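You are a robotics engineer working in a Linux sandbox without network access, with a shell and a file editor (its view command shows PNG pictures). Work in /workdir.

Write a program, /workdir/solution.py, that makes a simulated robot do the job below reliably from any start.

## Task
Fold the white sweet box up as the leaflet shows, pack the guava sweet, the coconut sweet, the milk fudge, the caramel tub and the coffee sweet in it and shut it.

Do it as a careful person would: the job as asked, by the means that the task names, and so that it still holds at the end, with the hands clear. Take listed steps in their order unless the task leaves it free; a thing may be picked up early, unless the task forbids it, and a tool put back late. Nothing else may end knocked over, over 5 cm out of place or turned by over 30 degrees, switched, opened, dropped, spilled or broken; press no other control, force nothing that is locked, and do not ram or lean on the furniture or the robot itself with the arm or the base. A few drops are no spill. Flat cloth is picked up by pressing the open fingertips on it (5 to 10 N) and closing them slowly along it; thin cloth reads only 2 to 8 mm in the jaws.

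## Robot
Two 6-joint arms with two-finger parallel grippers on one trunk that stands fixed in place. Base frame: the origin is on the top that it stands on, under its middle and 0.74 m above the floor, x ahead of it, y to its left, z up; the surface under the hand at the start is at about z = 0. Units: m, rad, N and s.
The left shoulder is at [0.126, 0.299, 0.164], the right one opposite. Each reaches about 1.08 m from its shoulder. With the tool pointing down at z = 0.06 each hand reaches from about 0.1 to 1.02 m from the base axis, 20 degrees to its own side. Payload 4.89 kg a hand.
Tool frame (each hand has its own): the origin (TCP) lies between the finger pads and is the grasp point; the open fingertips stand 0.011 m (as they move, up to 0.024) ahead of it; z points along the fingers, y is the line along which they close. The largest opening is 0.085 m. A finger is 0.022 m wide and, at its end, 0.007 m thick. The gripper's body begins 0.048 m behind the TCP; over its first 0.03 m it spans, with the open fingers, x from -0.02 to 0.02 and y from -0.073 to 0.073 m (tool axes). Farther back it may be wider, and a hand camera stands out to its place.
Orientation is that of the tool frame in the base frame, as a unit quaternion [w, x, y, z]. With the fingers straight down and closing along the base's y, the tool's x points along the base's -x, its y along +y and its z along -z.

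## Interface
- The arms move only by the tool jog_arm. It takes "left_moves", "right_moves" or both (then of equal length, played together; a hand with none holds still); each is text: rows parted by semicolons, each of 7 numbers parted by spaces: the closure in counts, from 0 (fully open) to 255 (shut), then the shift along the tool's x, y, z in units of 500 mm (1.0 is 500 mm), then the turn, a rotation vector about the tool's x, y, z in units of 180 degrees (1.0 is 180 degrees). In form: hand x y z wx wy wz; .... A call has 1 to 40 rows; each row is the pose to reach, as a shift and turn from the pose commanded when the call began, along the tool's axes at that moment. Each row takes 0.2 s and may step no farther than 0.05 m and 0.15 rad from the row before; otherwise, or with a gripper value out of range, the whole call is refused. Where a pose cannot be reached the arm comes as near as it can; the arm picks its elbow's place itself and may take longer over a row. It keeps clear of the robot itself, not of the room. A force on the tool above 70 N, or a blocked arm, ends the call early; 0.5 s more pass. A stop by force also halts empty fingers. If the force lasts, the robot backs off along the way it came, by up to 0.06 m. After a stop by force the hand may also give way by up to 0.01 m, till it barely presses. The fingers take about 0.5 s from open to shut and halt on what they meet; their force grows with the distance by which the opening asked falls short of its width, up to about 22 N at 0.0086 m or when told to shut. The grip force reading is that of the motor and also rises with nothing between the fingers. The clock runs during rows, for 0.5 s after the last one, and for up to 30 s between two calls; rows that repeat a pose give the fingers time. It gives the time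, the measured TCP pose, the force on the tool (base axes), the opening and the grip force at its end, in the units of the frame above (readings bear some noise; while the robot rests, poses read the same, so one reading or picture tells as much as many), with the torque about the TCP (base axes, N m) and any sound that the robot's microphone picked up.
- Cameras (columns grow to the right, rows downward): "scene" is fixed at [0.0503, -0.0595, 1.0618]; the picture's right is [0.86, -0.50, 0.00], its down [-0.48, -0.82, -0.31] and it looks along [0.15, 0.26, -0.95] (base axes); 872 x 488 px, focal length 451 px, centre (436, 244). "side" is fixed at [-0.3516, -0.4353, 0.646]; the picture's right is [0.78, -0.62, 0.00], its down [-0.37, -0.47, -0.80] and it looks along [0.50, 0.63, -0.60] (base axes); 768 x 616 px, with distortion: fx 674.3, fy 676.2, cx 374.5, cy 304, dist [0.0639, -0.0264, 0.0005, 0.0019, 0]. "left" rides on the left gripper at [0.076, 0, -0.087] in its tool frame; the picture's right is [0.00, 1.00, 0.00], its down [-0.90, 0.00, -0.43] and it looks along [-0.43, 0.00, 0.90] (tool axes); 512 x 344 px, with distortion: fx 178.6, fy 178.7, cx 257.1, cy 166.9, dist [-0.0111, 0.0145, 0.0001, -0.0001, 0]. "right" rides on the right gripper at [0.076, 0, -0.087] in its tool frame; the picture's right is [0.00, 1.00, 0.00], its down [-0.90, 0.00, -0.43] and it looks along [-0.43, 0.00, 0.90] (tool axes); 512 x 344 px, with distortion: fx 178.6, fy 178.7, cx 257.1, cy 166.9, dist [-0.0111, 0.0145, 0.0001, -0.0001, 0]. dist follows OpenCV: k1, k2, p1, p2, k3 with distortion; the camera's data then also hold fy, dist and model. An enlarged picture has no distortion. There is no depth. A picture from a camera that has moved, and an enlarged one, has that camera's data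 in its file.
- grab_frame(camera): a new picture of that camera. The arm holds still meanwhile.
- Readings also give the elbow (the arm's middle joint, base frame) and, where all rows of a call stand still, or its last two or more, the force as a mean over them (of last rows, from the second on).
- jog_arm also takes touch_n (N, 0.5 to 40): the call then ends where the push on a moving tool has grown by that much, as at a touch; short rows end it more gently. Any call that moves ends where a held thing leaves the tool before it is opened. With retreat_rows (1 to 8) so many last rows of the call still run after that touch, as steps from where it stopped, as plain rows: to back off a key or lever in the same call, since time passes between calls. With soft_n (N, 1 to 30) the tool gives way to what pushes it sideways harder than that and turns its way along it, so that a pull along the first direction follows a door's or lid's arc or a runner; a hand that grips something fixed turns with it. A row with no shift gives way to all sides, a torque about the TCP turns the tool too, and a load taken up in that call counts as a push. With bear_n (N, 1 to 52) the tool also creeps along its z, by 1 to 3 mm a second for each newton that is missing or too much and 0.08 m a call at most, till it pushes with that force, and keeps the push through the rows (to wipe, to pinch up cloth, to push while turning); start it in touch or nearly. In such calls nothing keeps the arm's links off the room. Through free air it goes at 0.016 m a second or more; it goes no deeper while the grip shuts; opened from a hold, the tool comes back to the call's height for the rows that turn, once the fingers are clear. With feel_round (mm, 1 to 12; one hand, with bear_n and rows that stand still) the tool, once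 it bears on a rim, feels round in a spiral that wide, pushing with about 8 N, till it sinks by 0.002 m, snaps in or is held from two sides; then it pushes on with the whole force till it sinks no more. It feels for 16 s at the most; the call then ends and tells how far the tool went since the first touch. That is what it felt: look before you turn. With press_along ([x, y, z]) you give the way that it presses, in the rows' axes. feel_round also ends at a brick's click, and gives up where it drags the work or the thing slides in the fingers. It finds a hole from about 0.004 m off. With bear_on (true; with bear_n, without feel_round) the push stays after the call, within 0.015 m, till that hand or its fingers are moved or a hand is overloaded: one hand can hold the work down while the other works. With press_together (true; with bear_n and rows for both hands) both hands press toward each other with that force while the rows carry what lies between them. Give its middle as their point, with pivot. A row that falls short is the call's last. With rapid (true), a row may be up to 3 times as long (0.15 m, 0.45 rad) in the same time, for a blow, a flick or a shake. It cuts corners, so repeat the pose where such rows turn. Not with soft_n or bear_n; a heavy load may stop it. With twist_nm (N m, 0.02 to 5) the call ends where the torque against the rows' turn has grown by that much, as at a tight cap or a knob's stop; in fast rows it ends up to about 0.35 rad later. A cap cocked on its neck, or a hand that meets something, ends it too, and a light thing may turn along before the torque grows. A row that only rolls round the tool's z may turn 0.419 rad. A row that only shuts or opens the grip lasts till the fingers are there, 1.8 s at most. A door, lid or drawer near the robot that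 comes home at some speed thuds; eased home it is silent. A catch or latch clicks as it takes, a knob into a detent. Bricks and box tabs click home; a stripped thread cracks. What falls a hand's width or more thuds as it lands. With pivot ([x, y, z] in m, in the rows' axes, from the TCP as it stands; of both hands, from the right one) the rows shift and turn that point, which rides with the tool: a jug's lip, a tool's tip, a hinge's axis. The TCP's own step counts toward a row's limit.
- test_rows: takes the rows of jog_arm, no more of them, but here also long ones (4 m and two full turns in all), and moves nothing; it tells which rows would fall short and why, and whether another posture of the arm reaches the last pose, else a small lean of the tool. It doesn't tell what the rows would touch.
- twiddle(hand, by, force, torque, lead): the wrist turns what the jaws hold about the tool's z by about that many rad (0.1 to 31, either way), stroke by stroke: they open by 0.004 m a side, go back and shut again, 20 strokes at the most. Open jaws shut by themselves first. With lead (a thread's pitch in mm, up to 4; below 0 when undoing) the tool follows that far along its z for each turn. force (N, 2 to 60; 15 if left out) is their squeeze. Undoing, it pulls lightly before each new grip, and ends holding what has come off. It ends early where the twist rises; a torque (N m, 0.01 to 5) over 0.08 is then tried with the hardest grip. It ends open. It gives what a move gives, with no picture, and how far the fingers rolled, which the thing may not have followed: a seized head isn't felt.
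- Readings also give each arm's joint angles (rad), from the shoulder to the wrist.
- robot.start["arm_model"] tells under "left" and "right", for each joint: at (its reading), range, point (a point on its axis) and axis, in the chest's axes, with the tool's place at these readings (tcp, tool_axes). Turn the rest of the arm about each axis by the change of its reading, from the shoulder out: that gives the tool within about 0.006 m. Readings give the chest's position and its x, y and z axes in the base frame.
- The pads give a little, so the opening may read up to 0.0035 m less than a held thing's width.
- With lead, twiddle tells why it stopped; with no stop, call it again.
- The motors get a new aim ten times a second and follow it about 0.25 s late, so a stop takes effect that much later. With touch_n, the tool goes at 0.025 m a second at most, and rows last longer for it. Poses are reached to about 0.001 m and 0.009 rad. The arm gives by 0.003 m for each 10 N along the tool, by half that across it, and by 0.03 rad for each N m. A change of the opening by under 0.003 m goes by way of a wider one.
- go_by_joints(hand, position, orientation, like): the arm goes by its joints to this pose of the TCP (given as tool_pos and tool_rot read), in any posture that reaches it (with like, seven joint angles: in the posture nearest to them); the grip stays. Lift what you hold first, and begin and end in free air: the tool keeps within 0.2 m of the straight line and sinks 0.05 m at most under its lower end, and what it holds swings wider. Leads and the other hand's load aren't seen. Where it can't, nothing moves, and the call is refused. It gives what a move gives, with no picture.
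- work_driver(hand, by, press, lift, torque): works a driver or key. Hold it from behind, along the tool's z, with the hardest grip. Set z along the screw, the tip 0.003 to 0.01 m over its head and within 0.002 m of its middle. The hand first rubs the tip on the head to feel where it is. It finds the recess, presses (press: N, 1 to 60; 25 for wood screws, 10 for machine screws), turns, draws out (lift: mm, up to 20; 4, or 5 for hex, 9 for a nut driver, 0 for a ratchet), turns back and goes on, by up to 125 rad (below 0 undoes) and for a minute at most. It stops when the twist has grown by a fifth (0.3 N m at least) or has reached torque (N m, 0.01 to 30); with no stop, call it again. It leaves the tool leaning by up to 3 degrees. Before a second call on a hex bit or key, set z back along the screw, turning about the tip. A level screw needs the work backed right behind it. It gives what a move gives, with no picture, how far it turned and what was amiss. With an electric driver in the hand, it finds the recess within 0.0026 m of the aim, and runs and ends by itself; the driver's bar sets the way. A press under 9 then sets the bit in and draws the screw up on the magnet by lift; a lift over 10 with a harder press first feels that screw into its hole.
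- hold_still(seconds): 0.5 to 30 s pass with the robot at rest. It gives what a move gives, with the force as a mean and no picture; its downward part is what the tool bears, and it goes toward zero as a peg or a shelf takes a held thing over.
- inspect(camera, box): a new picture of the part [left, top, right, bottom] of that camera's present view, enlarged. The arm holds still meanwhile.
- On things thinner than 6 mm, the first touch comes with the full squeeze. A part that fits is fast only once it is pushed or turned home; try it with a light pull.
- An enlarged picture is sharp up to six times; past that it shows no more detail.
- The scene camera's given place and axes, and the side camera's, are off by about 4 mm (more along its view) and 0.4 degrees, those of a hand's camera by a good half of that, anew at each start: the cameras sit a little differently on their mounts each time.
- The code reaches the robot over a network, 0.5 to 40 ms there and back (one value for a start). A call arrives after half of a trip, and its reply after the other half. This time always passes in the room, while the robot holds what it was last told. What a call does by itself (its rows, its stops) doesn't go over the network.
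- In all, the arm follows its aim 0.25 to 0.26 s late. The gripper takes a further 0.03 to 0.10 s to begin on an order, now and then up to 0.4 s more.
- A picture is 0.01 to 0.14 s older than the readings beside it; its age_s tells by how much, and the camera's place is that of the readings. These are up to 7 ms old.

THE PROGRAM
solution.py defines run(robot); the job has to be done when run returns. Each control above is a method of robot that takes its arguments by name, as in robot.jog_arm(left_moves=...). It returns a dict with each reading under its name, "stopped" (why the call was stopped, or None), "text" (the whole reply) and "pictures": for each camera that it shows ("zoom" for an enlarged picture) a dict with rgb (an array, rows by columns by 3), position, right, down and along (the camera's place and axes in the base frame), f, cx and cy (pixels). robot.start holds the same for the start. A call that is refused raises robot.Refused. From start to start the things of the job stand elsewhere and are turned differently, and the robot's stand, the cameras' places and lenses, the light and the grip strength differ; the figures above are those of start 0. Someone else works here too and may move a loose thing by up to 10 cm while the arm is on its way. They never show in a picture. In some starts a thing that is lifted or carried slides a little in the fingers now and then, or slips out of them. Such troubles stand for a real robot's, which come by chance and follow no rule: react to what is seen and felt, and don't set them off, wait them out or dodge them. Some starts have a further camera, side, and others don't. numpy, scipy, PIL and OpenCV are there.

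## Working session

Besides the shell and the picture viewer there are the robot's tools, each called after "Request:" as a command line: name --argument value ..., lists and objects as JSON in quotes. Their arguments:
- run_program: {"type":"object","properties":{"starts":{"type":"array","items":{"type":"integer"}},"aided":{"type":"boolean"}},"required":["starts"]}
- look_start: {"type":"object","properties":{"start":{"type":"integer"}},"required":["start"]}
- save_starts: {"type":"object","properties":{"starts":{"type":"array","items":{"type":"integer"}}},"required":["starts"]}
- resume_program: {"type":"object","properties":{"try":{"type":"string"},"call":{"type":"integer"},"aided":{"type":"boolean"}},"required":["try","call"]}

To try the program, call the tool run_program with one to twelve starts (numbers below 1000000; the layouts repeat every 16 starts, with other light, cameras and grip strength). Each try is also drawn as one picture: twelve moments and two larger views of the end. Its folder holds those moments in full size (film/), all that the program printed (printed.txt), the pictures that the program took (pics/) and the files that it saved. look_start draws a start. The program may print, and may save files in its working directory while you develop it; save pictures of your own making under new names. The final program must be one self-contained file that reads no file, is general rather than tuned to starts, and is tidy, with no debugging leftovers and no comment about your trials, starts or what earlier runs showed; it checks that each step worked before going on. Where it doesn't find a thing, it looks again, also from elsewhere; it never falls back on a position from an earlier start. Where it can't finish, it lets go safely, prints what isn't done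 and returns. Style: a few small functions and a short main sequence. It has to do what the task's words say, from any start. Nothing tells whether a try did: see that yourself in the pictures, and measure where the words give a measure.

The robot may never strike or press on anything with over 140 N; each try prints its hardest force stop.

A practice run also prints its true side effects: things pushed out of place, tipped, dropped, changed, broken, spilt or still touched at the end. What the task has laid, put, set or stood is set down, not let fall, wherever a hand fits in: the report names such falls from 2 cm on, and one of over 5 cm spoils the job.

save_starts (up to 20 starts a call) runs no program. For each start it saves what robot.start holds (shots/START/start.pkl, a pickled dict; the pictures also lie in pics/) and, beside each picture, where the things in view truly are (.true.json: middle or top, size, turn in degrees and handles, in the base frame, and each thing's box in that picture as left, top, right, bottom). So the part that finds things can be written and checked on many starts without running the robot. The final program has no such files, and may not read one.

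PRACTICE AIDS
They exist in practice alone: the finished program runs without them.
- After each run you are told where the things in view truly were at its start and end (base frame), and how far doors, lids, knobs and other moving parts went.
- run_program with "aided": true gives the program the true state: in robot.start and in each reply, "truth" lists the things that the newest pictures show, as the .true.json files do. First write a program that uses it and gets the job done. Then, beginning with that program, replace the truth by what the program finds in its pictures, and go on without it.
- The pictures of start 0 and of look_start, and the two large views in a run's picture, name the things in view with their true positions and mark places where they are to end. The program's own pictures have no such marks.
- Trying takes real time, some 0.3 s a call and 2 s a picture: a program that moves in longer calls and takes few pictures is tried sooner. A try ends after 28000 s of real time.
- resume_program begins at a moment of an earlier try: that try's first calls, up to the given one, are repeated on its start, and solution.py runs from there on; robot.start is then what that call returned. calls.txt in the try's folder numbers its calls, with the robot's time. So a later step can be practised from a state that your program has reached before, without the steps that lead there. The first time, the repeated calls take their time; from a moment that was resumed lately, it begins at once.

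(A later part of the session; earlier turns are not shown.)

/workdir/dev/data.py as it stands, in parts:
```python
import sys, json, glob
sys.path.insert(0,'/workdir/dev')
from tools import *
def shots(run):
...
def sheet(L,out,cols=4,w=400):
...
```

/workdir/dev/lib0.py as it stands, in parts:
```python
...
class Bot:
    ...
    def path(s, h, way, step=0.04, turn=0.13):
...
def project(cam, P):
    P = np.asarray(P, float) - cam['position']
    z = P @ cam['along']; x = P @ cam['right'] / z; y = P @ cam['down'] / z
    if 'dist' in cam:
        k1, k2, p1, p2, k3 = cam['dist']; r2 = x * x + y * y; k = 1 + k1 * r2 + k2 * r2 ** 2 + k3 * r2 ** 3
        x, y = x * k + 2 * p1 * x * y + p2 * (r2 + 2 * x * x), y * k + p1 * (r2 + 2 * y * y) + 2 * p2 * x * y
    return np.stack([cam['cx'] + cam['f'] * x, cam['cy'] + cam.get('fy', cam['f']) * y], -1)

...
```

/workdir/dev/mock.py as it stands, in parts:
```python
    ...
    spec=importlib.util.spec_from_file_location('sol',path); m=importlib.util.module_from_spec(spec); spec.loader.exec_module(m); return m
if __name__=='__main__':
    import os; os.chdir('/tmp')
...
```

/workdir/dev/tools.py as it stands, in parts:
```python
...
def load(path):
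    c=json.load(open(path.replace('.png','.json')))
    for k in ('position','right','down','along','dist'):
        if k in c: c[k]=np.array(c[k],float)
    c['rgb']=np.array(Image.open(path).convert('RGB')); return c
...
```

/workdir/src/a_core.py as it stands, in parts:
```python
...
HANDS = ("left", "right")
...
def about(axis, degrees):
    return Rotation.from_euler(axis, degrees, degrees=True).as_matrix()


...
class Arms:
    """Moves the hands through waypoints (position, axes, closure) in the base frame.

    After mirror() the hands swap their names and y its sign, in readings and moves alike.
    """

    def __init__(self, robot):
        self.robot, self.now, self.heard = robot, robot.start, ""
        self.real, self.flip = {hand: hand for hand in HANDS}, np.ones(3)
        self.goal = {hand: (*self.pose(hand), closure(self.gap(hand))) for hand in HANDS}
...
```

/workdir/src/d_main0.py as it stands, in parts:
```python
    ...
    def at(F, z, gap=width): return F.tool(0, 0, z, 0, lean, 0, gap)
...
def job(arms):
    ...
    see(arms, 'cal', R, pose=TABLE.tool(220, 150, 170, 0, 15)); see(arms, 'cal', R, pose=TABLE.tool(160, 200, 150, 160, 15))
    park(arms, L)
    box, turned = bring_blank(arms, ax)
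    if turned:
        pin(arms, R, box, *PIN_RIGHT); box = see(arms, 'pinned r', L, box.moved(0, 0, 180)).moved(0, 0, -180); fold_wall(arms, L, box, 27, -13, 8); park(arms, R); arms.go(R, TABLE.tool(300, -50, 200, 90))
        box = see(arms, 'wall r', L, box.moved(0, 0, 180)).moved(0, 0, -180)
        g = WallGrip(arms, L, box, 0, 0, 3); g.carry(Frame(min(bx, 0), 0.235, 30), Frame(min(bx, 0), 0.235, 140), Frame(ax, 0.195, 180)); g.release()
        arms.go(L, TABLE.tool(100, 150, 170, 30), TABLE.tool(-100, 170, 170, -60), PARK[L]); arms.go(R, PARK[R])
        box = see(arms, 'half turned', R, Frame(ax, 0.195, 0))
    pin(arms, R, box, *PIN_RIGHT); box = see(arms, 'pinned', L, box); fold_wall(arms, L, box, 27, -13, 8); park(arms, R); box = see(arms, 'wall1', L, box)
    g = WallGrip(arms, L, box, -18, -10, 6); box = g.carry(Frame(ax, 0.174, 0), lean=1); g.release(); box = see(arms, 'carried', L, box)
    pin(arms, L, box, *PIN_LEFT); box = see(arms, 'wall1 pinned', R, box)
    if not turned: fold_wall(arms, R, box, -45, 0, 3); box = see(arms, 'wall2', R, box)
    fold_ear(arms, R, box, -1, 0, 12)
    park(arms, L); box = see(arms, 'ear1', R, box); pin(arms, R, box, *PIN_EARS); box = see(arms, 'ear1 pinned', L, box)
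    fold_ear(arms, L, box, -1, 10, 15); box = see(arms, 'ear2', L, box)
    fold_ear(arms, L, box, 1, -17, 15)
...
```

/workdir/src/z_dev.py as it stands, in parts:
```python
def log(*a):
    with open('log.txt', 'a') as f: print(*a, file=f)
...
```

View /workdir/pics/v1.png

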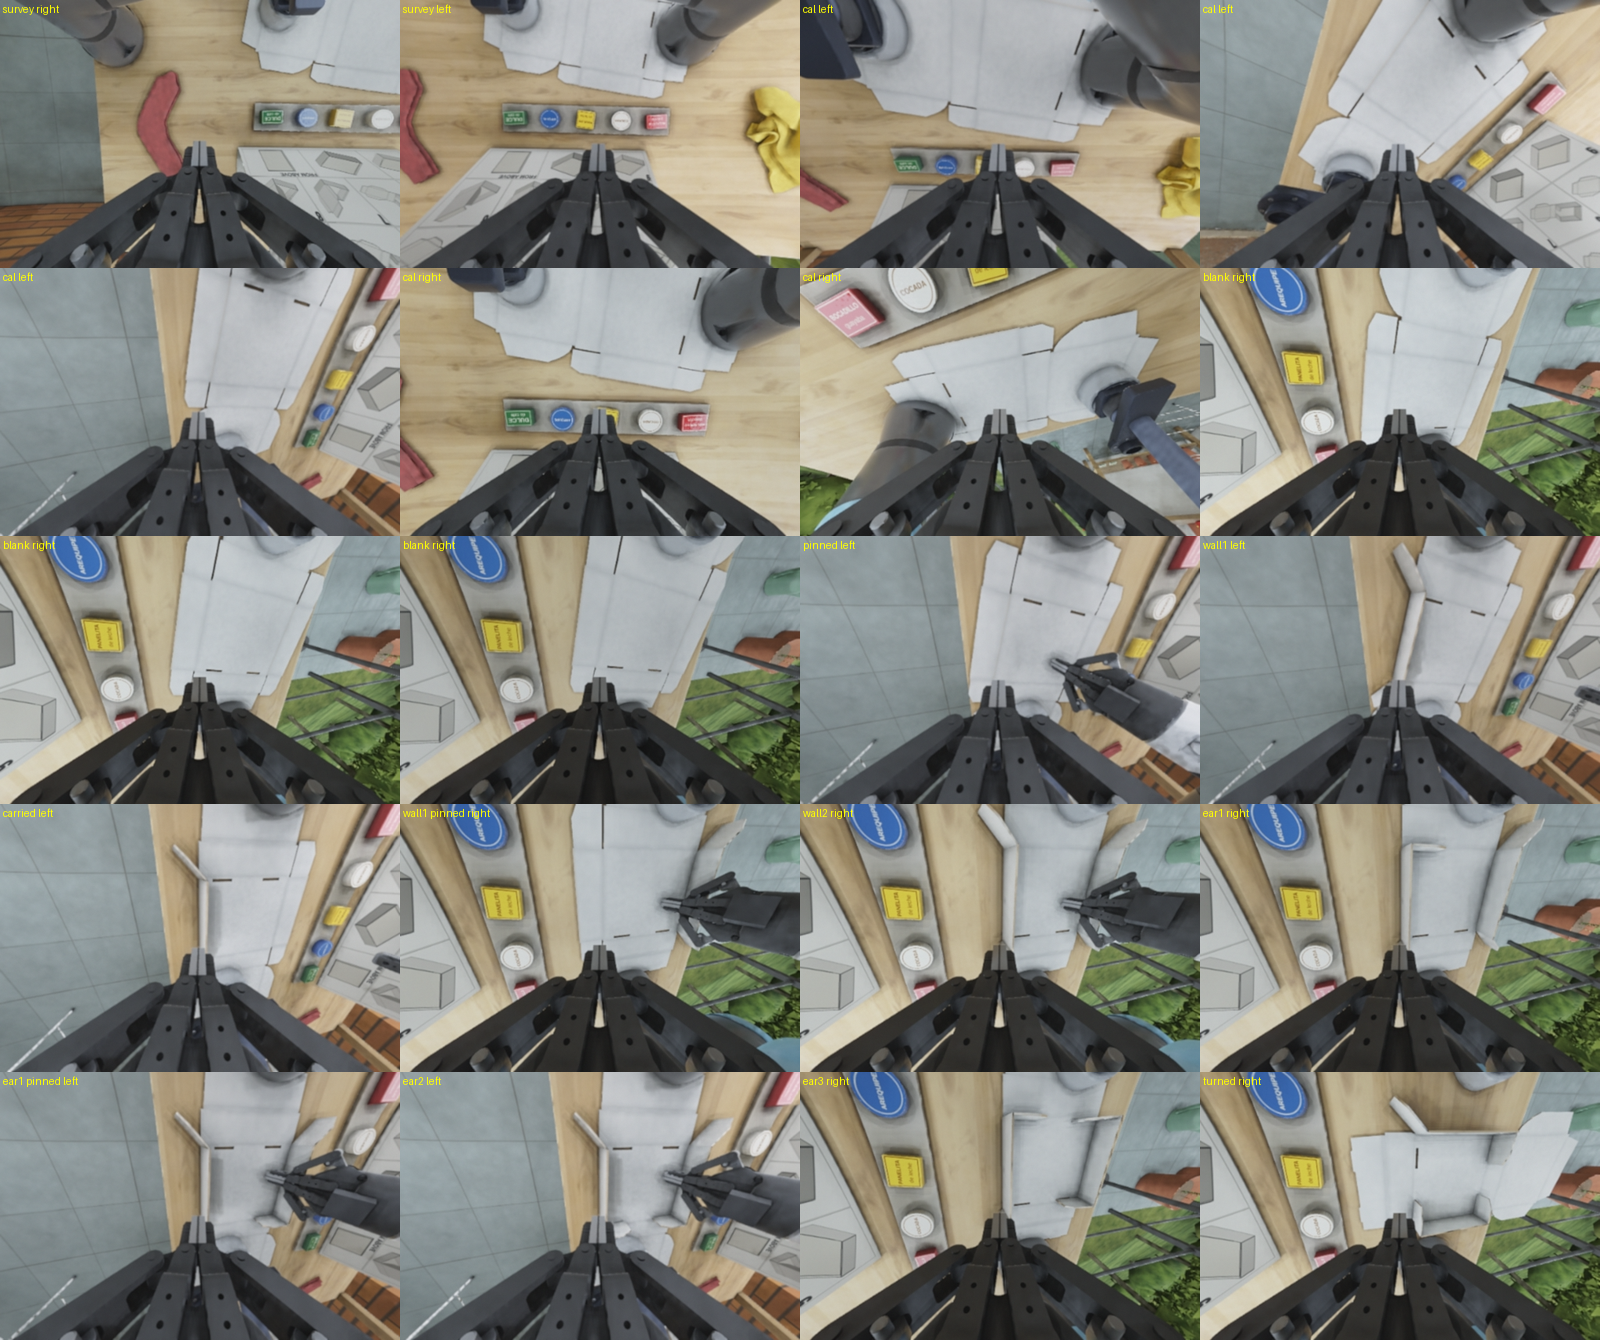

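View /workdir/pics/v2.png

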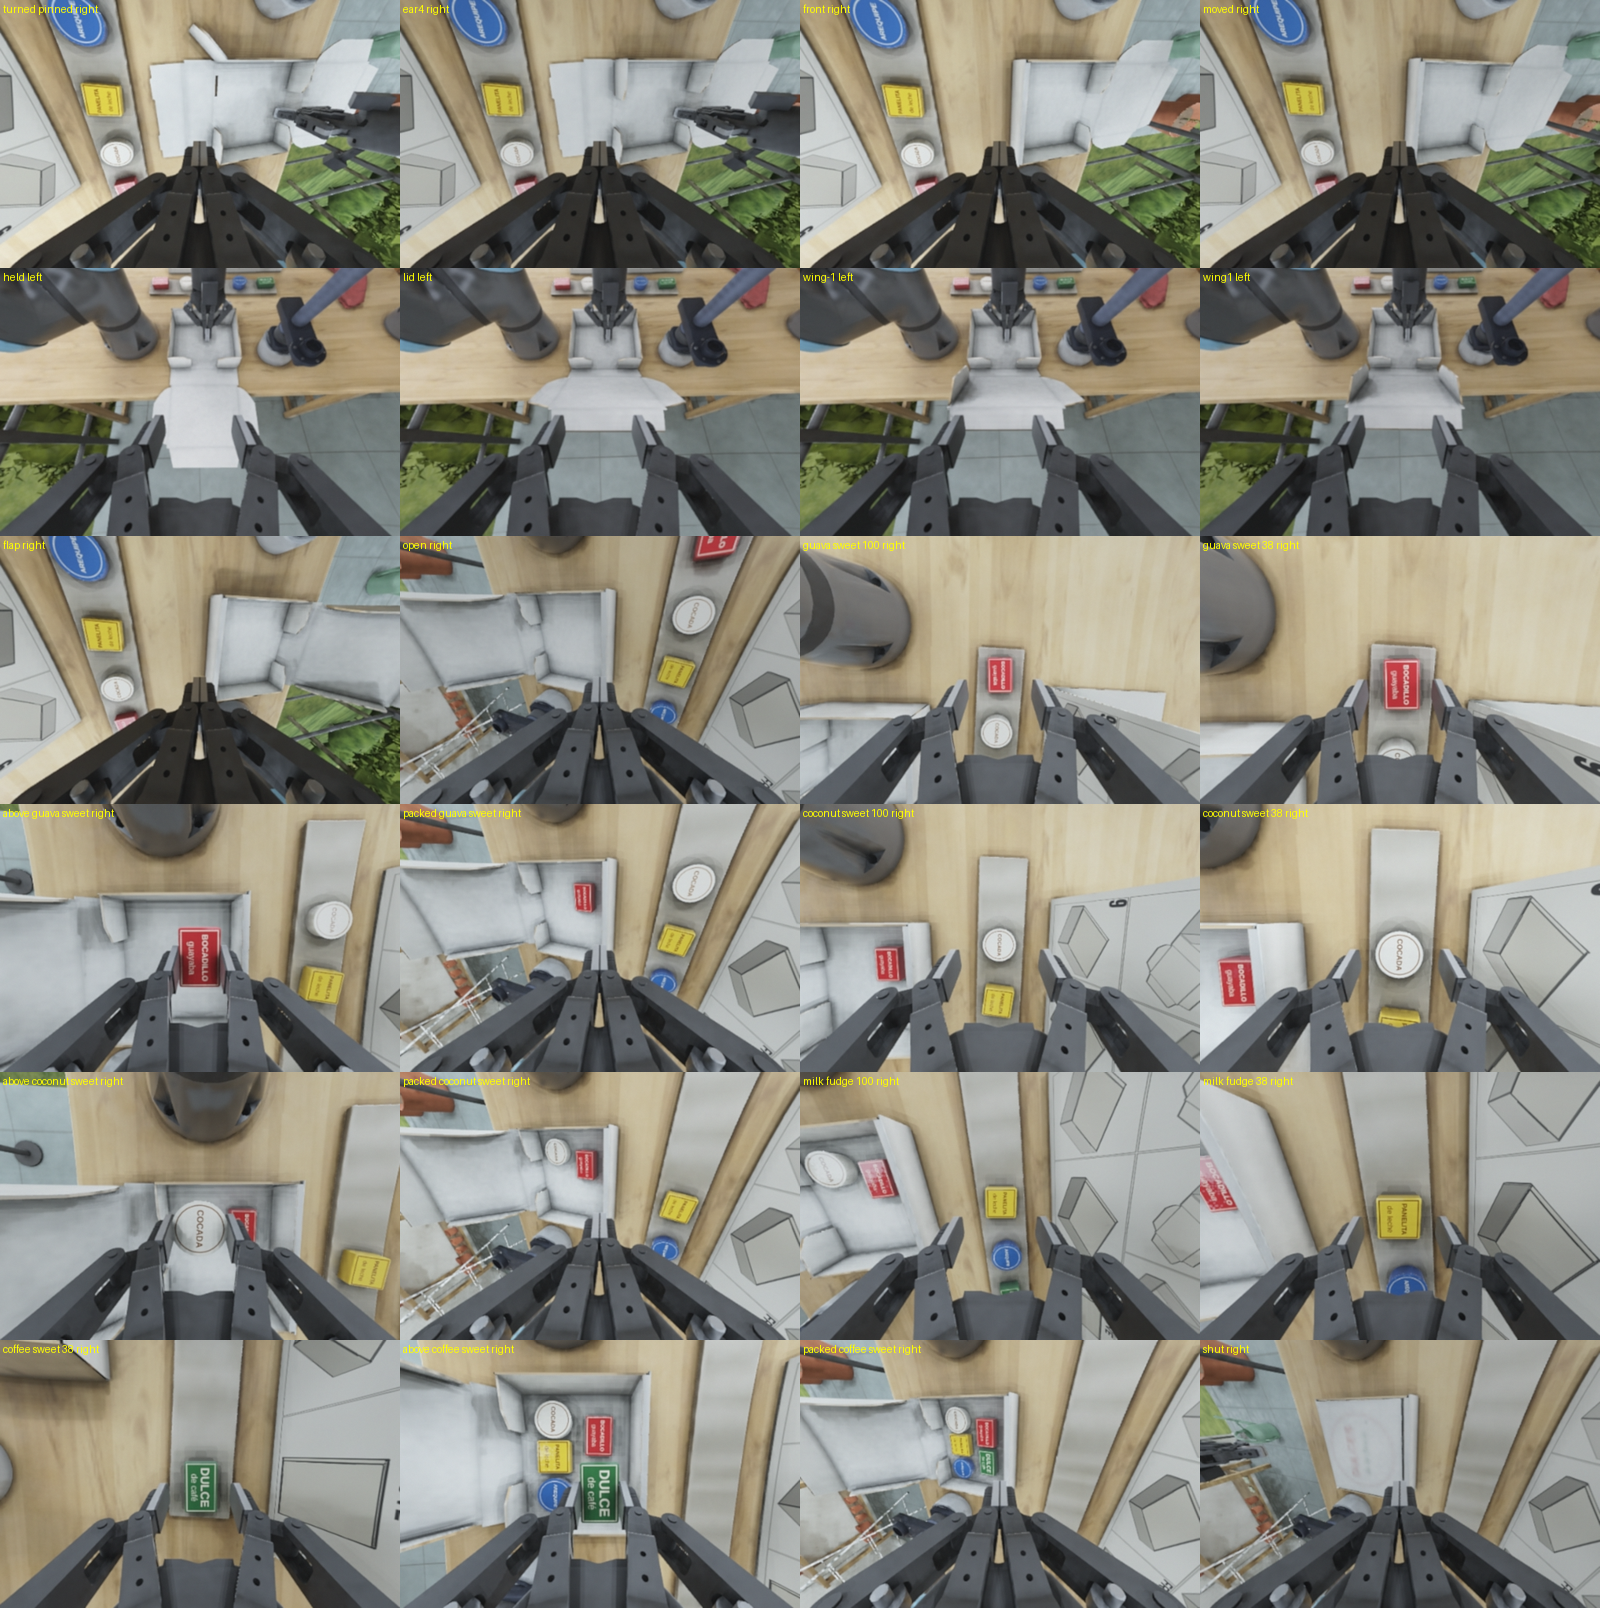

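```bash
cd /workdir && python3 - <<'E'
import sys; sys.path.insert(0,'dev')
from data import *
import collections
A=collections.defaultdict(lambda:collections.defaultdict(list))
for r in sorted(glob.glob('runs/054_*')):
    S=shots(r.split('/')[1]); m=S[-1]['flip'][1]<0
    if not m:
      for s in S:
        if 'sweet' in s['tag'] or 'fudge' in s['tag'] or 'tub' in s['tag']: continue
        for n,t in s['truth'].items():
            if 'now' in t and n in s['seen']: A[s['tag']][''.join(w[0] for w in n[16:].split())].append(t['now'])
    out=[]
    for s in S[2:3]+S[5:6]+S[10:11]+S[-2:-1]:
        c=load(s['file']); b=s['truth']['white sweet box']['centre']
        def col(P):
            uv=project(c,np.array(P)).astype(int); return np.median([c['rgb'][min(343,max(0,v)),min(511,max(0,u))] for u,v in uv],0)
        card=col([[b[0]+x,b[1]+y,0.003] for x in (-.01,0.02,.04) for y in (-.03,0,.03)]); 
        w=np.log((c['rgb'][...,0]+8.)/(c['rgb'][...,2]+8.)); br=c['rgb'][...,1]>70
        h,e=np.histogram(w[br],np.arange(-.5,1,.04)); k=np.argmax(h*(e[:-1]>np.log((card[0]+8)/(card[2]+8))+.15))
        out.append(f"card {card.astype(int)} w={np.log((card[0]+8)/(card[2]+8)):.2f} wood {e[k]+.02:.2f}")
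    print(r[9:],' | '.join(out))
for t,d in A.items(): print(t,' '.join(f"{k}={min(v):.0f}..{max(v):.0f}" for k,v in sorted(d.items()) if max(np.abs(v))>1))
import pickle
print({(tuple(p['dist']),p['f'],p['cx'],p['cy'],p['model']) for i in range(16) for k,p in pickle.load(open(f'shots/{i}/start.pkl','rb'))['pictures'].items() if k in('left','right')}.__len__())
for i in (0,5,9,15): p=pickle.load(open(f'shots/{i}/start.pkl','rb'))['pictures']['left']; print(p['f'],p['cx'],p['cy'],p['dist'],p['model'],p['rgb'].shape)
E
```

```text
start0 card [180 189 198] w=-0.09 wood 0.28 | card [153 159 161] w=-0.05 wood 0.32 | card [155 163 171] w=-0.09 wood 0.28 | card [81 65 62] w=0.24 wood 0.44
start1 card [183 190 203] w=-0.10 wood 0.24 | card [199 197 205] w=-0.03 wood 0.32 | card [180 186 199] w=-0.10 wood 0.28 | card [94 84 84] w=0.10 wood 0.36
start11 card [157 160 160] w=-0.02 wood 0.40 | card [141 140 133] w=0.06 wood 0.48 | card [145 147 146] w=-0.01 wood 0.44 | card [99 79 57] w=0.50 wood 0.76
start14 card [191 183 181] w=0.05 wood 0.40 | card [196 197 200] w=-0.02 wood 0.36 | card [196 188 186] w=0.05 wood 0.44 | card [ 99 100 104] w=-0.05 wood 0.40
start2 card [173 182 190] w=-0.09 wood 0.28 | card [143 150 157] w=-0.09 wood 0.32 | card [178 185 195] w=-0.09 wood 0.32 | card [79 64 48] w=0.44 wood 0.64
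start4 card [178 194 203] w=-0.13 wood 0.20 | card [179 180 180] w=-0.01 wood 0.36 | card [172 188 197] w=-0.13 wood 0.24 | card [161 138  66] w=0.83 wood -0.48
start5 card [173 178 180] w=-0.04 wood 0.32 | card [188 194 198] w=-0.05 wood 0.28 | card [182 188 190] w=-0.04 wood 0.32 | card [113 101 100] w=0.11 wood 0.32
start7 card [167 170 177] w=-0.06 wood 0.36 | card [144 144 143] w=0.01 wood 0.40 | card [156 158 165] w=-0.05 wood 0.36 | card [72 56 52] w=0.29 wood 0.48
start8 card [174 171 168] w=0.03 wood 0.40 | card [136 144 153] w=-0.11 wood 0.28 | card [166 163 162] w=0.02 wood 0.44 | card [79 74 62] w=0.22 wood 0.40
survey 
cal 
blank 
pinned 
wall1 rbe=-44..-44 rfe=-44..-44 rs=94..95
carried rbe=-44..-44 rfe=-44..-44 rs=89..89
wall1 pinned rbe=-44..-44 rfe=-44..-44 rs=89..89
wall2 lfe=-44..-44 ls=94..95 rbe=-44..-44 rfe=-44..-44 rs=89..89
ear1 lbe=91..93 lfe=-44..-43 ls=89..90 rbe=-44..-44 rfe=-44..-44 rs=89..89
ear1 pinned lbe=91..93 lfe=-44..-43 ls=89..90 rfe=-44..-44 rs=89..89
ear2 lbe=91..93 lfe=-44..-43 ls=89..90 rbe=92..94 rfe=-44..-44 rs=88..89
ear3 lbe=91..93 lfe=-44..-43 ls=89..90 rfe=91..93
turned l=-2..-0 lfe=-44..-43 ls=88..88 rfe=91..92 rs=88..88
turned pinned l=-2..-0 lbe=91..93 ls=88..88 rbe=91..94 rfe=92..92 rs=88..92
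ear4 l=-2..-0 lbe=91..93 lfe=92..93 ls=89..90 rbe=91..94 rfe=92..92 rs=88..92
front fw=89..89 iw=89..92 l=-2..-1 lfe=90..90 ls=90..90 rfe=90..90 rs=90..90 wt=87..90
moved fw=89..89 iw=90..92 l=-2..-1 lfe=90..90 ls=90..90 rfe=90..90 rs=90..90 wt=87..90
held fw=89..89 iw=90..92 lbe=91..92 lfe=90..90 ls=90..90 rbe=91..94 rfe=90..90 rs=90..92 wt=87..90
lid fw=89..89 iw=90..92 lbe=91..92 lf=-11..-9 lfe=90..90 ls=90..90 rfe=90..90 rs=90..92 wt=87..90
wing-1 fw=89..89 iw=90..92 lbe=91..92 lf=-16..-9 lfe=90..90 ls=90..90 rfe=90..90 rs=90..92 wt=87..90
wing1 fw=89..89 iw=90..92 lbe=91..92 lf=-16..-9 lfe=90..90 ls=90..90 rfe=90..90 rs=90..92 wt=87..90
flap fw=89..89 iw=90..92 l=7..7 lf=54..56 lfe=90..90 ls=90..90 rfe=90..90 rs=90..92 wt=87..90
open fw=89..89 iw=90..92 lf=54..56 lfe=90..90 ls=90..90 rbe=91..91 rfe=90..90 rs=90..91 wt=87..89
shut bw=87..88 fw=89..89 iw=90..93 l=92..93 lbe=89..89 lf=86..87 lfe=90..90 rbe=89..89 rfe=90..90 wt=86..89
1
178.6 257.1 166.9 [-0.0111  0.0145  0.0001 -0.0001  0.    ] radial (344, 512, 3)
178.6 257.1 166.9 [-0.0111  0.0145  0.0001 -0.0001  0.    ] radial (344, 512, 3)
178.6 257.1 166.9 [-0.0111  0.0145  0.0001 -0.0001  0.    ] radial (344, 512, 3)
178.6 257.1 166.9 [-0.0111  0.0145  0.0001 -0.0001  0.    ] radial (344, 512, 3)
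```

```bash
cd /workdir && cat > src/b_see.py <<'E'


# ---------------------------------------------------------------- the blank

def symmetric(*half):
    return [*half, *[(-x, y) for x, y in half[::-1]]]


def blank_panels():
    """name: (parent, nearest point of its hinge line, corners), in mm on the flat blank."""
    panels = {"base": (None, (0, 1), symmetric((91.5, -84), (91.5, 84))),
              "front": ("base", (0, 84), symmetric((93, 84), (93, 135))),
              "rim": ("front", (0, 135), symmetric((88, 135), (88, 140.5))),
              "inner": ("rim", (0, 140.5), symmetric((88, 140.5), (85, 188))),
              "back": ("base", (0, -84), symmetric((92, -84), (92, -133))),
              "lid": ("back", (0, -133), symmetric((88, -133), (88, -291))),
              "flap": ("lid", (0, -291), symmetric((83, -291), (71, -332)))}
    for side in (-1, 1):
        wall = ("wall", side)
        half = {wall: ("base", (91.5, 0), [(91.5, -81), (140.5, -81), (140.5, 81), (91.5, 81)]),
                ("tab", side): ("inner", (0, 188), [(31, 188), (33, 191), (65, 191), (67, 188)]),
                ("wing", side): ("lid", (88, 0), [(88, -140), (98, -143), (112, -158), (128.5, -184), (128.5, -268), (88, -284)])}
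        for end, tip in ((-1, 136.5), (1, 142)):
            corners = [(94.5, 81), (94.5, tip), (128, tip), (138.5, tip - 20), (138.5, 81)]
            half["ear", side, end] = (wall, (0, end * 81), np.multiply(corners, (1, end)))
        panels.update({name: (parent, np.multiply(hinge, (side, 1)), np.multiply(corners, (side, 1)))
                       for name, (parent, hinge, corners) in half.items()})
    return panels


def along_outline(corners, spacing):
    """Evenly spaced points on a polygon, with the direction of its side at each."""
    points, directions = [], []
    for start, end in zip(np.array(corners, float), np.roll(corners, -1, axis=0)):
        length = np.linalg.norm(end - start)
        count = max(1, round(length / spacing))
        points += [start + (end - start) * (k + 0.5) / count for k in range(count)]
        directions += [(end - start) / length] * count
    return np.array(points), np.array(directions)


PANELS = blank_panels()
EDGES = np.array([[index, *point, z, *(point + direction), z]
                  for index, (_, _, corners) in enumerate(PANELS.values())
                  for point, direction in zip(*along_outline(corners, 4)) for z in (-1.5, 1.5)])


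def fold_up(state, panel, points):
    """Where points of the flat blank lie for a state (x, y, yaw, and each panel's angle)."""
    turns, shifts = {None: about("z", state[2])}, {None: np.array([state[0], state[1], 1.5])}
    for (name, (parent, hinge, _)), angle in zip(PANELS.items(), state[3:]):
        hinge = np.array([*hinge, 0.0])
        turn = cv2.Rodrigues(np.array([hinge[1], -hinge[0], 0]) * np.radians(angle) / np.hypot(*hinge[:2]))[0]
        turns[name], shifts[name] = turns[parent] @ turn, shifts[parent] + turns[parent] @ (hinge - turn @ hinge)
    turns, shifts = (np.array([table[name] for name in PANELS])[np.asarray(panel, int)] for table in (turns, shifts))
    return ((turns @ points[..., None])[..., 0] + shifts) / 1000


# ---------------------------------------------------------------- pictures

def ramp(values, low, high):
    return np.clip((values - low) / (high - low), 0, 1)


def sample(image, pixels):
    pixels = np.clip(pixels, -9, 9999).astype(np.float32)
    rows = pixels.reshape(len(pixels), -1, 2)
    return cv2.remap(image, rows, None, cv2.INTER_LINEAR, borderValue=np.nan).reshape(pixels.shape[:-1])


def colour_cast(picture):
    """How far the log colours of the table, the commonest warm thing in view, are off plain wood."""
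    logs = np.log(picture["rgb"].reshape(-1, 3) + 8.0)
    warmth = logs[:, 0] - logs[:, 2]
    warm = (warmth > 0.12) & (warmth < 0.65) & (logs[:, 1] > 4.4)
    wood = np.median((logs - logs[:, 1:2])[warm], axis=0)
    return wood - (0.13, 0, -0.25)


class View:
    """A hand camera's picture without distortion and colour cast."""

    def __init__(self, picture, flip, cast, hand):
        self.hand, self.position = hand, picture["position"] * flip
        self.axes = np.column_stack([picture[name] * flip for name in ("right", "down", "along")])
        self.lens = np.array([[picture["f"], 0, picture["cx"] - 0.5],
                              [0, picture.get("fy", picture["f"]), picture["cy"] - 0.5], [0, 0, 1]])
        rgb = cv2.undistort(picture["rgb"].astype(np.float32), self.lens, np.array(picture.get("dist", np.zeros(5))))
        self.red, self.green, self.blue = cv2.split(np.float32(np.log(cv2.GaussianBlur(rgb, (0, 0), 0.6) + 8) - cast))
        self.wood = ramp(self.red - self.blue, 0.04, 0.32)

    def pixels(self, points, mount):
        """mount is the camera's shift (mm) and turn (degrees) on the hand."""
        local = ((points - self.position) @ self.axes - mount[:3] / 1000) @ cv2.Rodrigues(np.radians(mount[3:]))[0]
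        return local @ self.lens[:2].T / np.maximum(local[..., 2:], 0.01)


def silhouette(view, mount, state):
    """The rows of EDGES that bound the box in this view, their pixels and the outward normals."""
    points, ahead = (view.pixels(fold_up(state, EDGES[:, 0], EDGES[:, k:k + 3]), mount) for k in (1, 4))
    cover = np.zeros(np.multiply(view.wood.shape, 3), np.float32)
    for index, (_, _, corners) in enumerate(PANELS.values()):
        slab = np.array([(x, y, z) for x, y in corners for z in (-1.5, 1.5)])
        hull = cv2.convexHull(np.int32(np.round(3 * view.pixels(fold_up(state, [index], slab), mount))))
        cv2.fillConvexPoly(cover, hull, 1)
    normals = (ahead - points) @ [[0, 1], [-1, 0]]
    normals /= np.linalg.norm(normals, axis=1, keepdims=True) + 1e-9
    normals *= np.where(sample(cover, 3 * (points + 2 * normals)) > 0.5, -1, 1)[:, None]
    inside, beside, outside = (sample(cover, 3 * (points + k * normals)) for k in (-2, 0.8, 3))
    bounding = (inside > 0.5) & (beside < 0.5) & (outside < 0.5)
    return EDGES[bounding], points[bounding], normals[bounding]


def match_edges(view, mount, state, reach):
    """For each point of the silhouette, the nearest step from card to wood within reach pixels."""
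    edges, points, normals = silhouette(view, mount, state)
    if not len(edges):
        return edges, points, normals, 0
    offsets = np.arange(-reach - 2, reach + 2.1, 0.5)
    lines = points[:, None] + offsets[:, None] * normals[:, None]
    wood, light = sample(view.wood, lines), sample(view.green, lines)
    step = (wood[:, 8:] - wood[:, :-8] > 0.55) & (light[:, :-8] > np.maximum(light[:, 8:] - 0.35, 4.2))
    crossing = step & (wood[:, 4:-4] <= 0.5) & (wood[:, 5:-3] > 0.5)
    with np.errstate(all="ignore"):
        places = np.where(crossing, offsets[4:-4] + 0.5 * (0.5 - wood[:, 4:-4]) / (wood[:, 5:-3] - wood[:, 4:-4]), np.inf)
    place = places[np.arange(len(places)), np.abs(places).argmin(axis=1)]
    found = np.isfinite(place)
    bare = np.sum(sample(view.wood, points - 2.5 * normals) > 0.7)
    return edges[found], points[found] + place[found, None] * normals[found], normals[found], bare


def fit_box(views, mounts, state, spread):
    """Fit the state and both mounts (one vector) to the views; spread is how well each is known.

    Gives that vector, how uncertain x, y and yaw remain (mm) and the share of the outline that agrees.
    """
    size = len(state)
    prior = np.r_[state, mounts["left"], mounts["right"]]
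    guess, free = prior.copy(), np.flatnonzero(spread)

    def mount(vector, view):
        return vector[size:].reshape(2, 6)[HANDS.index(view.hand)]

    def misses(vector):
        return np.concatenate([((view.pixels(fold_up(vector[:size], edges[:, 0], edges[:, 1:4]), mount(vector, view)) - pixels)
                                * normals).sum(axis=1) for view, (edges, pixels, normals, _) in zip(views, matches)])

    for reach in (12, 10, 8, 6, 4, 3, 2, 2, 2):
        matches = [match_edges(view, mount(guess, view), guess[:size], reach) for view in views]
        miss = misses(guess)
        slopes = np.column_stack([(misses(guess + 0.01 * np.eye(len(guess))[k]) - miss) / 0.01 for k in free])
        weighted = slopes.T / (1 + (3 * miss / reach) ** 2) ** 2 / (reach / 2) ** 2
        covariance = np.linalg.inv(weighted @ slopes + np.diag(spread[free] ** -2.0))
        guess[free] -= covariance @ (weighted @ miss + (guess - prior)[free] / spread[free] ** 2)
    doubt = np.sqrt(np.diag(covariance)[:3]) * (1, 1, 2)
    return guess, doubt, len(miss) / (1 + len(miss) + sum(match[3] for match in matches))
E
cat > dev/v1.py <<'E'
import sys, time; sys.path.insert(0,'/workdir/dev')
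from data import *
import importlib.util
src=open('/workdir/src/a_core.py').read()+open('/workdir/src/b_see.py').read(); m=type(sys)('m'); exec(compile(src,'ab','exec'),m.__dict__)
NAMES={'rs':('wall',-1),'ls':('wall',1),'rbe':('ear',-1,-1),'rfe':('ear',-1,1),'lbe':('ear',1,-1),'lfe':('ear',1,1),'fw':'front','wt':'rim','iw':'inner','bw':'back','l':'lid','lf':'flap','rlw':('wing',-1),'llw':('wing',1)}
def true_state(s):
    t=s['truth']['white sweet box']; f=s['flip']; c=np.array(t['centre'])*f; yaw=(t['yaw']-180) if f[1]>0 else -t['yaw']
    A={}
    for n,q in s['truth'].items():
        if 'now' in q:
            k=NAMES[''.join(w[0] for w in n[16:].split())]
            if f[1]<0 and not isinstance(k,str): k=(k[0],-k[1],*k[2:])
            A[k]=q['now']
    return np.array([c[0]*1000,c[1]*1000,yaw]),A
def shape(tag,mirrored):
    order=['pinned r','wall r','half turned','pinned','wall1','carried','wall1 pinned','wall2','ear1','ear1 pinned','ear2','ear3','turned','turned pinned','ear4','front','moved','held','lid','wing-1','wing1','flap','open','shut']
    if tag.startswith('packed'): tag='open'
    k=order.index(tag) if tag in order else -1; A={}; at=lambda n:k>=order.index(n)
    def wall(s): A.update({('wall',s):92,('ear',s,1):-44,('ear',s,-1):-44})
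    if mirrored and at('wall r') or at('wall2'): wall(1)
    if at('wall1'): wall(-1)
    for n,e in (('ear1',(1,-1)),('ear2',(-1,-1)),('ear3',(-1,1)),('ear4',(1,1))):
        if at(n): A['ear',*e]=92; A['wall',e[0]]=90
    if at('front'): A.update(front=90,rim=90,inner=90)
    if at('lid'): A.update(back=37,lid=5,flap=-12)
    if at('wing-1'): A['wing',-1]=100
    if at('wing1'): A['wing',1]=100
    if at('flap'): A['flap']=55
    if at('shut'): A.update(back=88,lid=92,flap=88)
    return np.array([A.get(n,0) for n in m.PANELS],float)
def view(s,flip,casts):
    c=load(s['file']); casts.setdefault(s['cam'],m.colour_cast(c)); return m.View(c,flip,casts[s['cam']],s['cam'])
def draw(v,mount,state,file):
    im=np.exp(np.stack([v.red,v.green,v.blue],-1))-8; im=cv2.resize(np.clip(im,0,255).astype(np.uint8),None,fx=2,fy=2,interpolation=cv2.INTER_CUBIC)
    for p in m.silhouette(v,mount,state)[1]: cv2.circle(im,tuple(np.int32(p*2+.5)),1,(255,0,0),-1)
    for p in m.match_edges(v,mount,state,2)[1]: cv2.circle(im,tuple(np.int32(p*2+.5)),1,(0,200,0),-1)
    return im
if __name__=='__main__':
  import collections; E=collections.defaultdict(list)
  for r in sys.argv[1:]:
    S=shots(r); flip=S[-1]['flip']; casts={}; V=[view(s,flip,casts) for s in S[:7]]
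    p,_=true_state(dict(S[6],flip=flip)); st=np.r_[p+(3,-3,1),shape('',0)]; t0=time.time()
    sp=np.r_[50,50,20,np.zeros(len(m.PANELS)),[2,2,2,.25,.25,.25]*2]
    g,d,q=m.fit_box(V,{h:np.zeros(6) for h in m.HANDS},st,sp); mounts=dict(zip(m.HANDS,g[-12:].reshape(2,6)))
    print(r,'cal',(g[:3]-p).round(1),d.round(2),round(q,2),g[-12:].round(1),round(time.time()-t0,1))
    ims=[]
    for s in S[7:]:
        if s['tag'].split()[-1].isdigit() or s['tag'].startswith('above'): continue
        v=view(s,flip,casts); p,A=true_state(s); a=shape(s['tag'],flip[1]<0); st=np.r_[p+(3,-3,1),a]
        g,d,q=m.fit_box([v],mounts,st,np.r_[50,50,20,np.where(a!=0,2.5,0),np.zeros(12)])
        E[s['tag'].split()[0] if s['tag'].startswith('packed') else s['tag']].append(np.r_[g[:3]-p,d,q])
        ims.append((s['tag'],draw(v,mounts[v.hand],g[:len(st)],0)))
    sheet(ims[2:14],'/workdir/pics/f1.png',3,640); sheet(ims[14:26],'/workdir/pics/f2.png',3,640)
  for t,e in E.items(): e=np.array(e); print(f'{t:14s} mean',e[:,:3].mean(0).round(1),'max',np.abs(e[:,:3]).max(0).round(1),'doubt',e[:,3:6].max(0).round(1),'q',e[:,6].min().round(2))
E
python3 dev/v1.py 054_start5
```

```text
054_start5 cal [-0.6 -0.5  0.1] [0.11 0.12 0.1 ] 1.0 [ 1.5 -1.4  3.9 -0.2 -0.2  0.2  0.9  1.8  1.   0.  -0.   0.3] 0.8
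blank          mean [-0.8 -1.1  0.2] max [1.3 1.9 0.3] doubt [0.2 0.5 0.2] q 1.0
pinned         mean [-1.6 -0.4  0.1] max [1.6 0.4 0.1] doubt [0.1 0.2 0.1] q 1.0
wall1          mean [-1.2 -1.3  0.1] max [1.2 1.3 0.1] doubt [0.2 0.3 0.2] q 0.99
carried        mean [-0.1 -1.  -0.1] max [0.1 1.  0.1] doubt [0.2 0.3 0.2] q 0.98
wall1 pinned   mean [-0.4 -0.1 -0. ] max [0.4 0.1 0. ] doubt [0.1 0.5 0.2] q 1.0
wall2          mean [-1.4 -0.7 -0.3] max [1.4 0.7 0.3] doubt [0.2 0.4 0.2] q 0.95
ear1           mean [-1.3 -0.6 -0.1] max [1.3 0.6 0.1] doubt [0.2 0.5 0.2] q 0.96
ear1 pinned    mean [-0.7 -0.5 -0.2] max [0.7 0.5 0.2] doubt [0.2 0.4 0.2] q 0.97
ear2           mean [-0.8 -0.1 -0. ] max [0.8 0.1 0. ] doubt [0.2 0.5 0.2] q 0.98
ear3           mean [-0.9 -0.1  0.4] max [0.9 0.1 0.4] doubt [0.2 0.5 0.3] q 0.99
turned         mean [-0.6 -0.9 -0.3] max [0.6 0.9 0.3] doubt [0.1 0.2 0.1] q 0.99
turned pinned  mean [-0.6 -0.4 -0.4] max [0.6 0.4 0.4] doubt [0.1 0.2 0.1] q 0.99
ear4           mean [-0.6 -0.4 -0.5] max [0.6 0.4 0.5] doubt [0.2 0.1 0.1] q 1.0
front          mean [-0.6 -0.  -0.7] max [0.6 0.  0.7] doubt [0.2 0.2 0.2] q 1.0
moved          mean [-0.3 -0.7 -0.2] max [0.3 0.7 0.2] doubt [0.2 0.2 0.2] q 1.0
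held           mean [ 0.6 -0.1 -0.1] max [0.6 0.1 0.1] doubt [0.6 0.4 0.3] q 0.99
lid            mean [-0.9 -0.1 -0. ] max [0.9 0.1 0. ] doubt [0.9 0.5 0.2] q 0.99
wing-1         mean [-1.3  1.1  0.5] max [1.3 1.1 0.5] doubt [0.9 0.6 0.4] q 0.96
wing1          mean [-1.2  0.7  0.3] max [1.2 0.7 0.3] doubt [1.  0.5 0.4] q 0.94
flap           mean [-1.1 -1.6  0. ] max [1.1 1.6 0. ] doubt [0.3 0.2 0.2] q 0.97
open           mean [-0.9 -1.6  0.4] max [0.9 1.6 0.4] doubt [0.2 0.2 0.2] q 0.98
packed         mean [-1.1 -1.5 -0. ] max [1.3 1.6 0.4] doubt [0.2 0.2 0.2] q 0.99
shut           mean [-1.1 -1.4 -0.1] max [1.1 1.4 0.1] doubt [0.2 0.2 0.2] q 1.0
```

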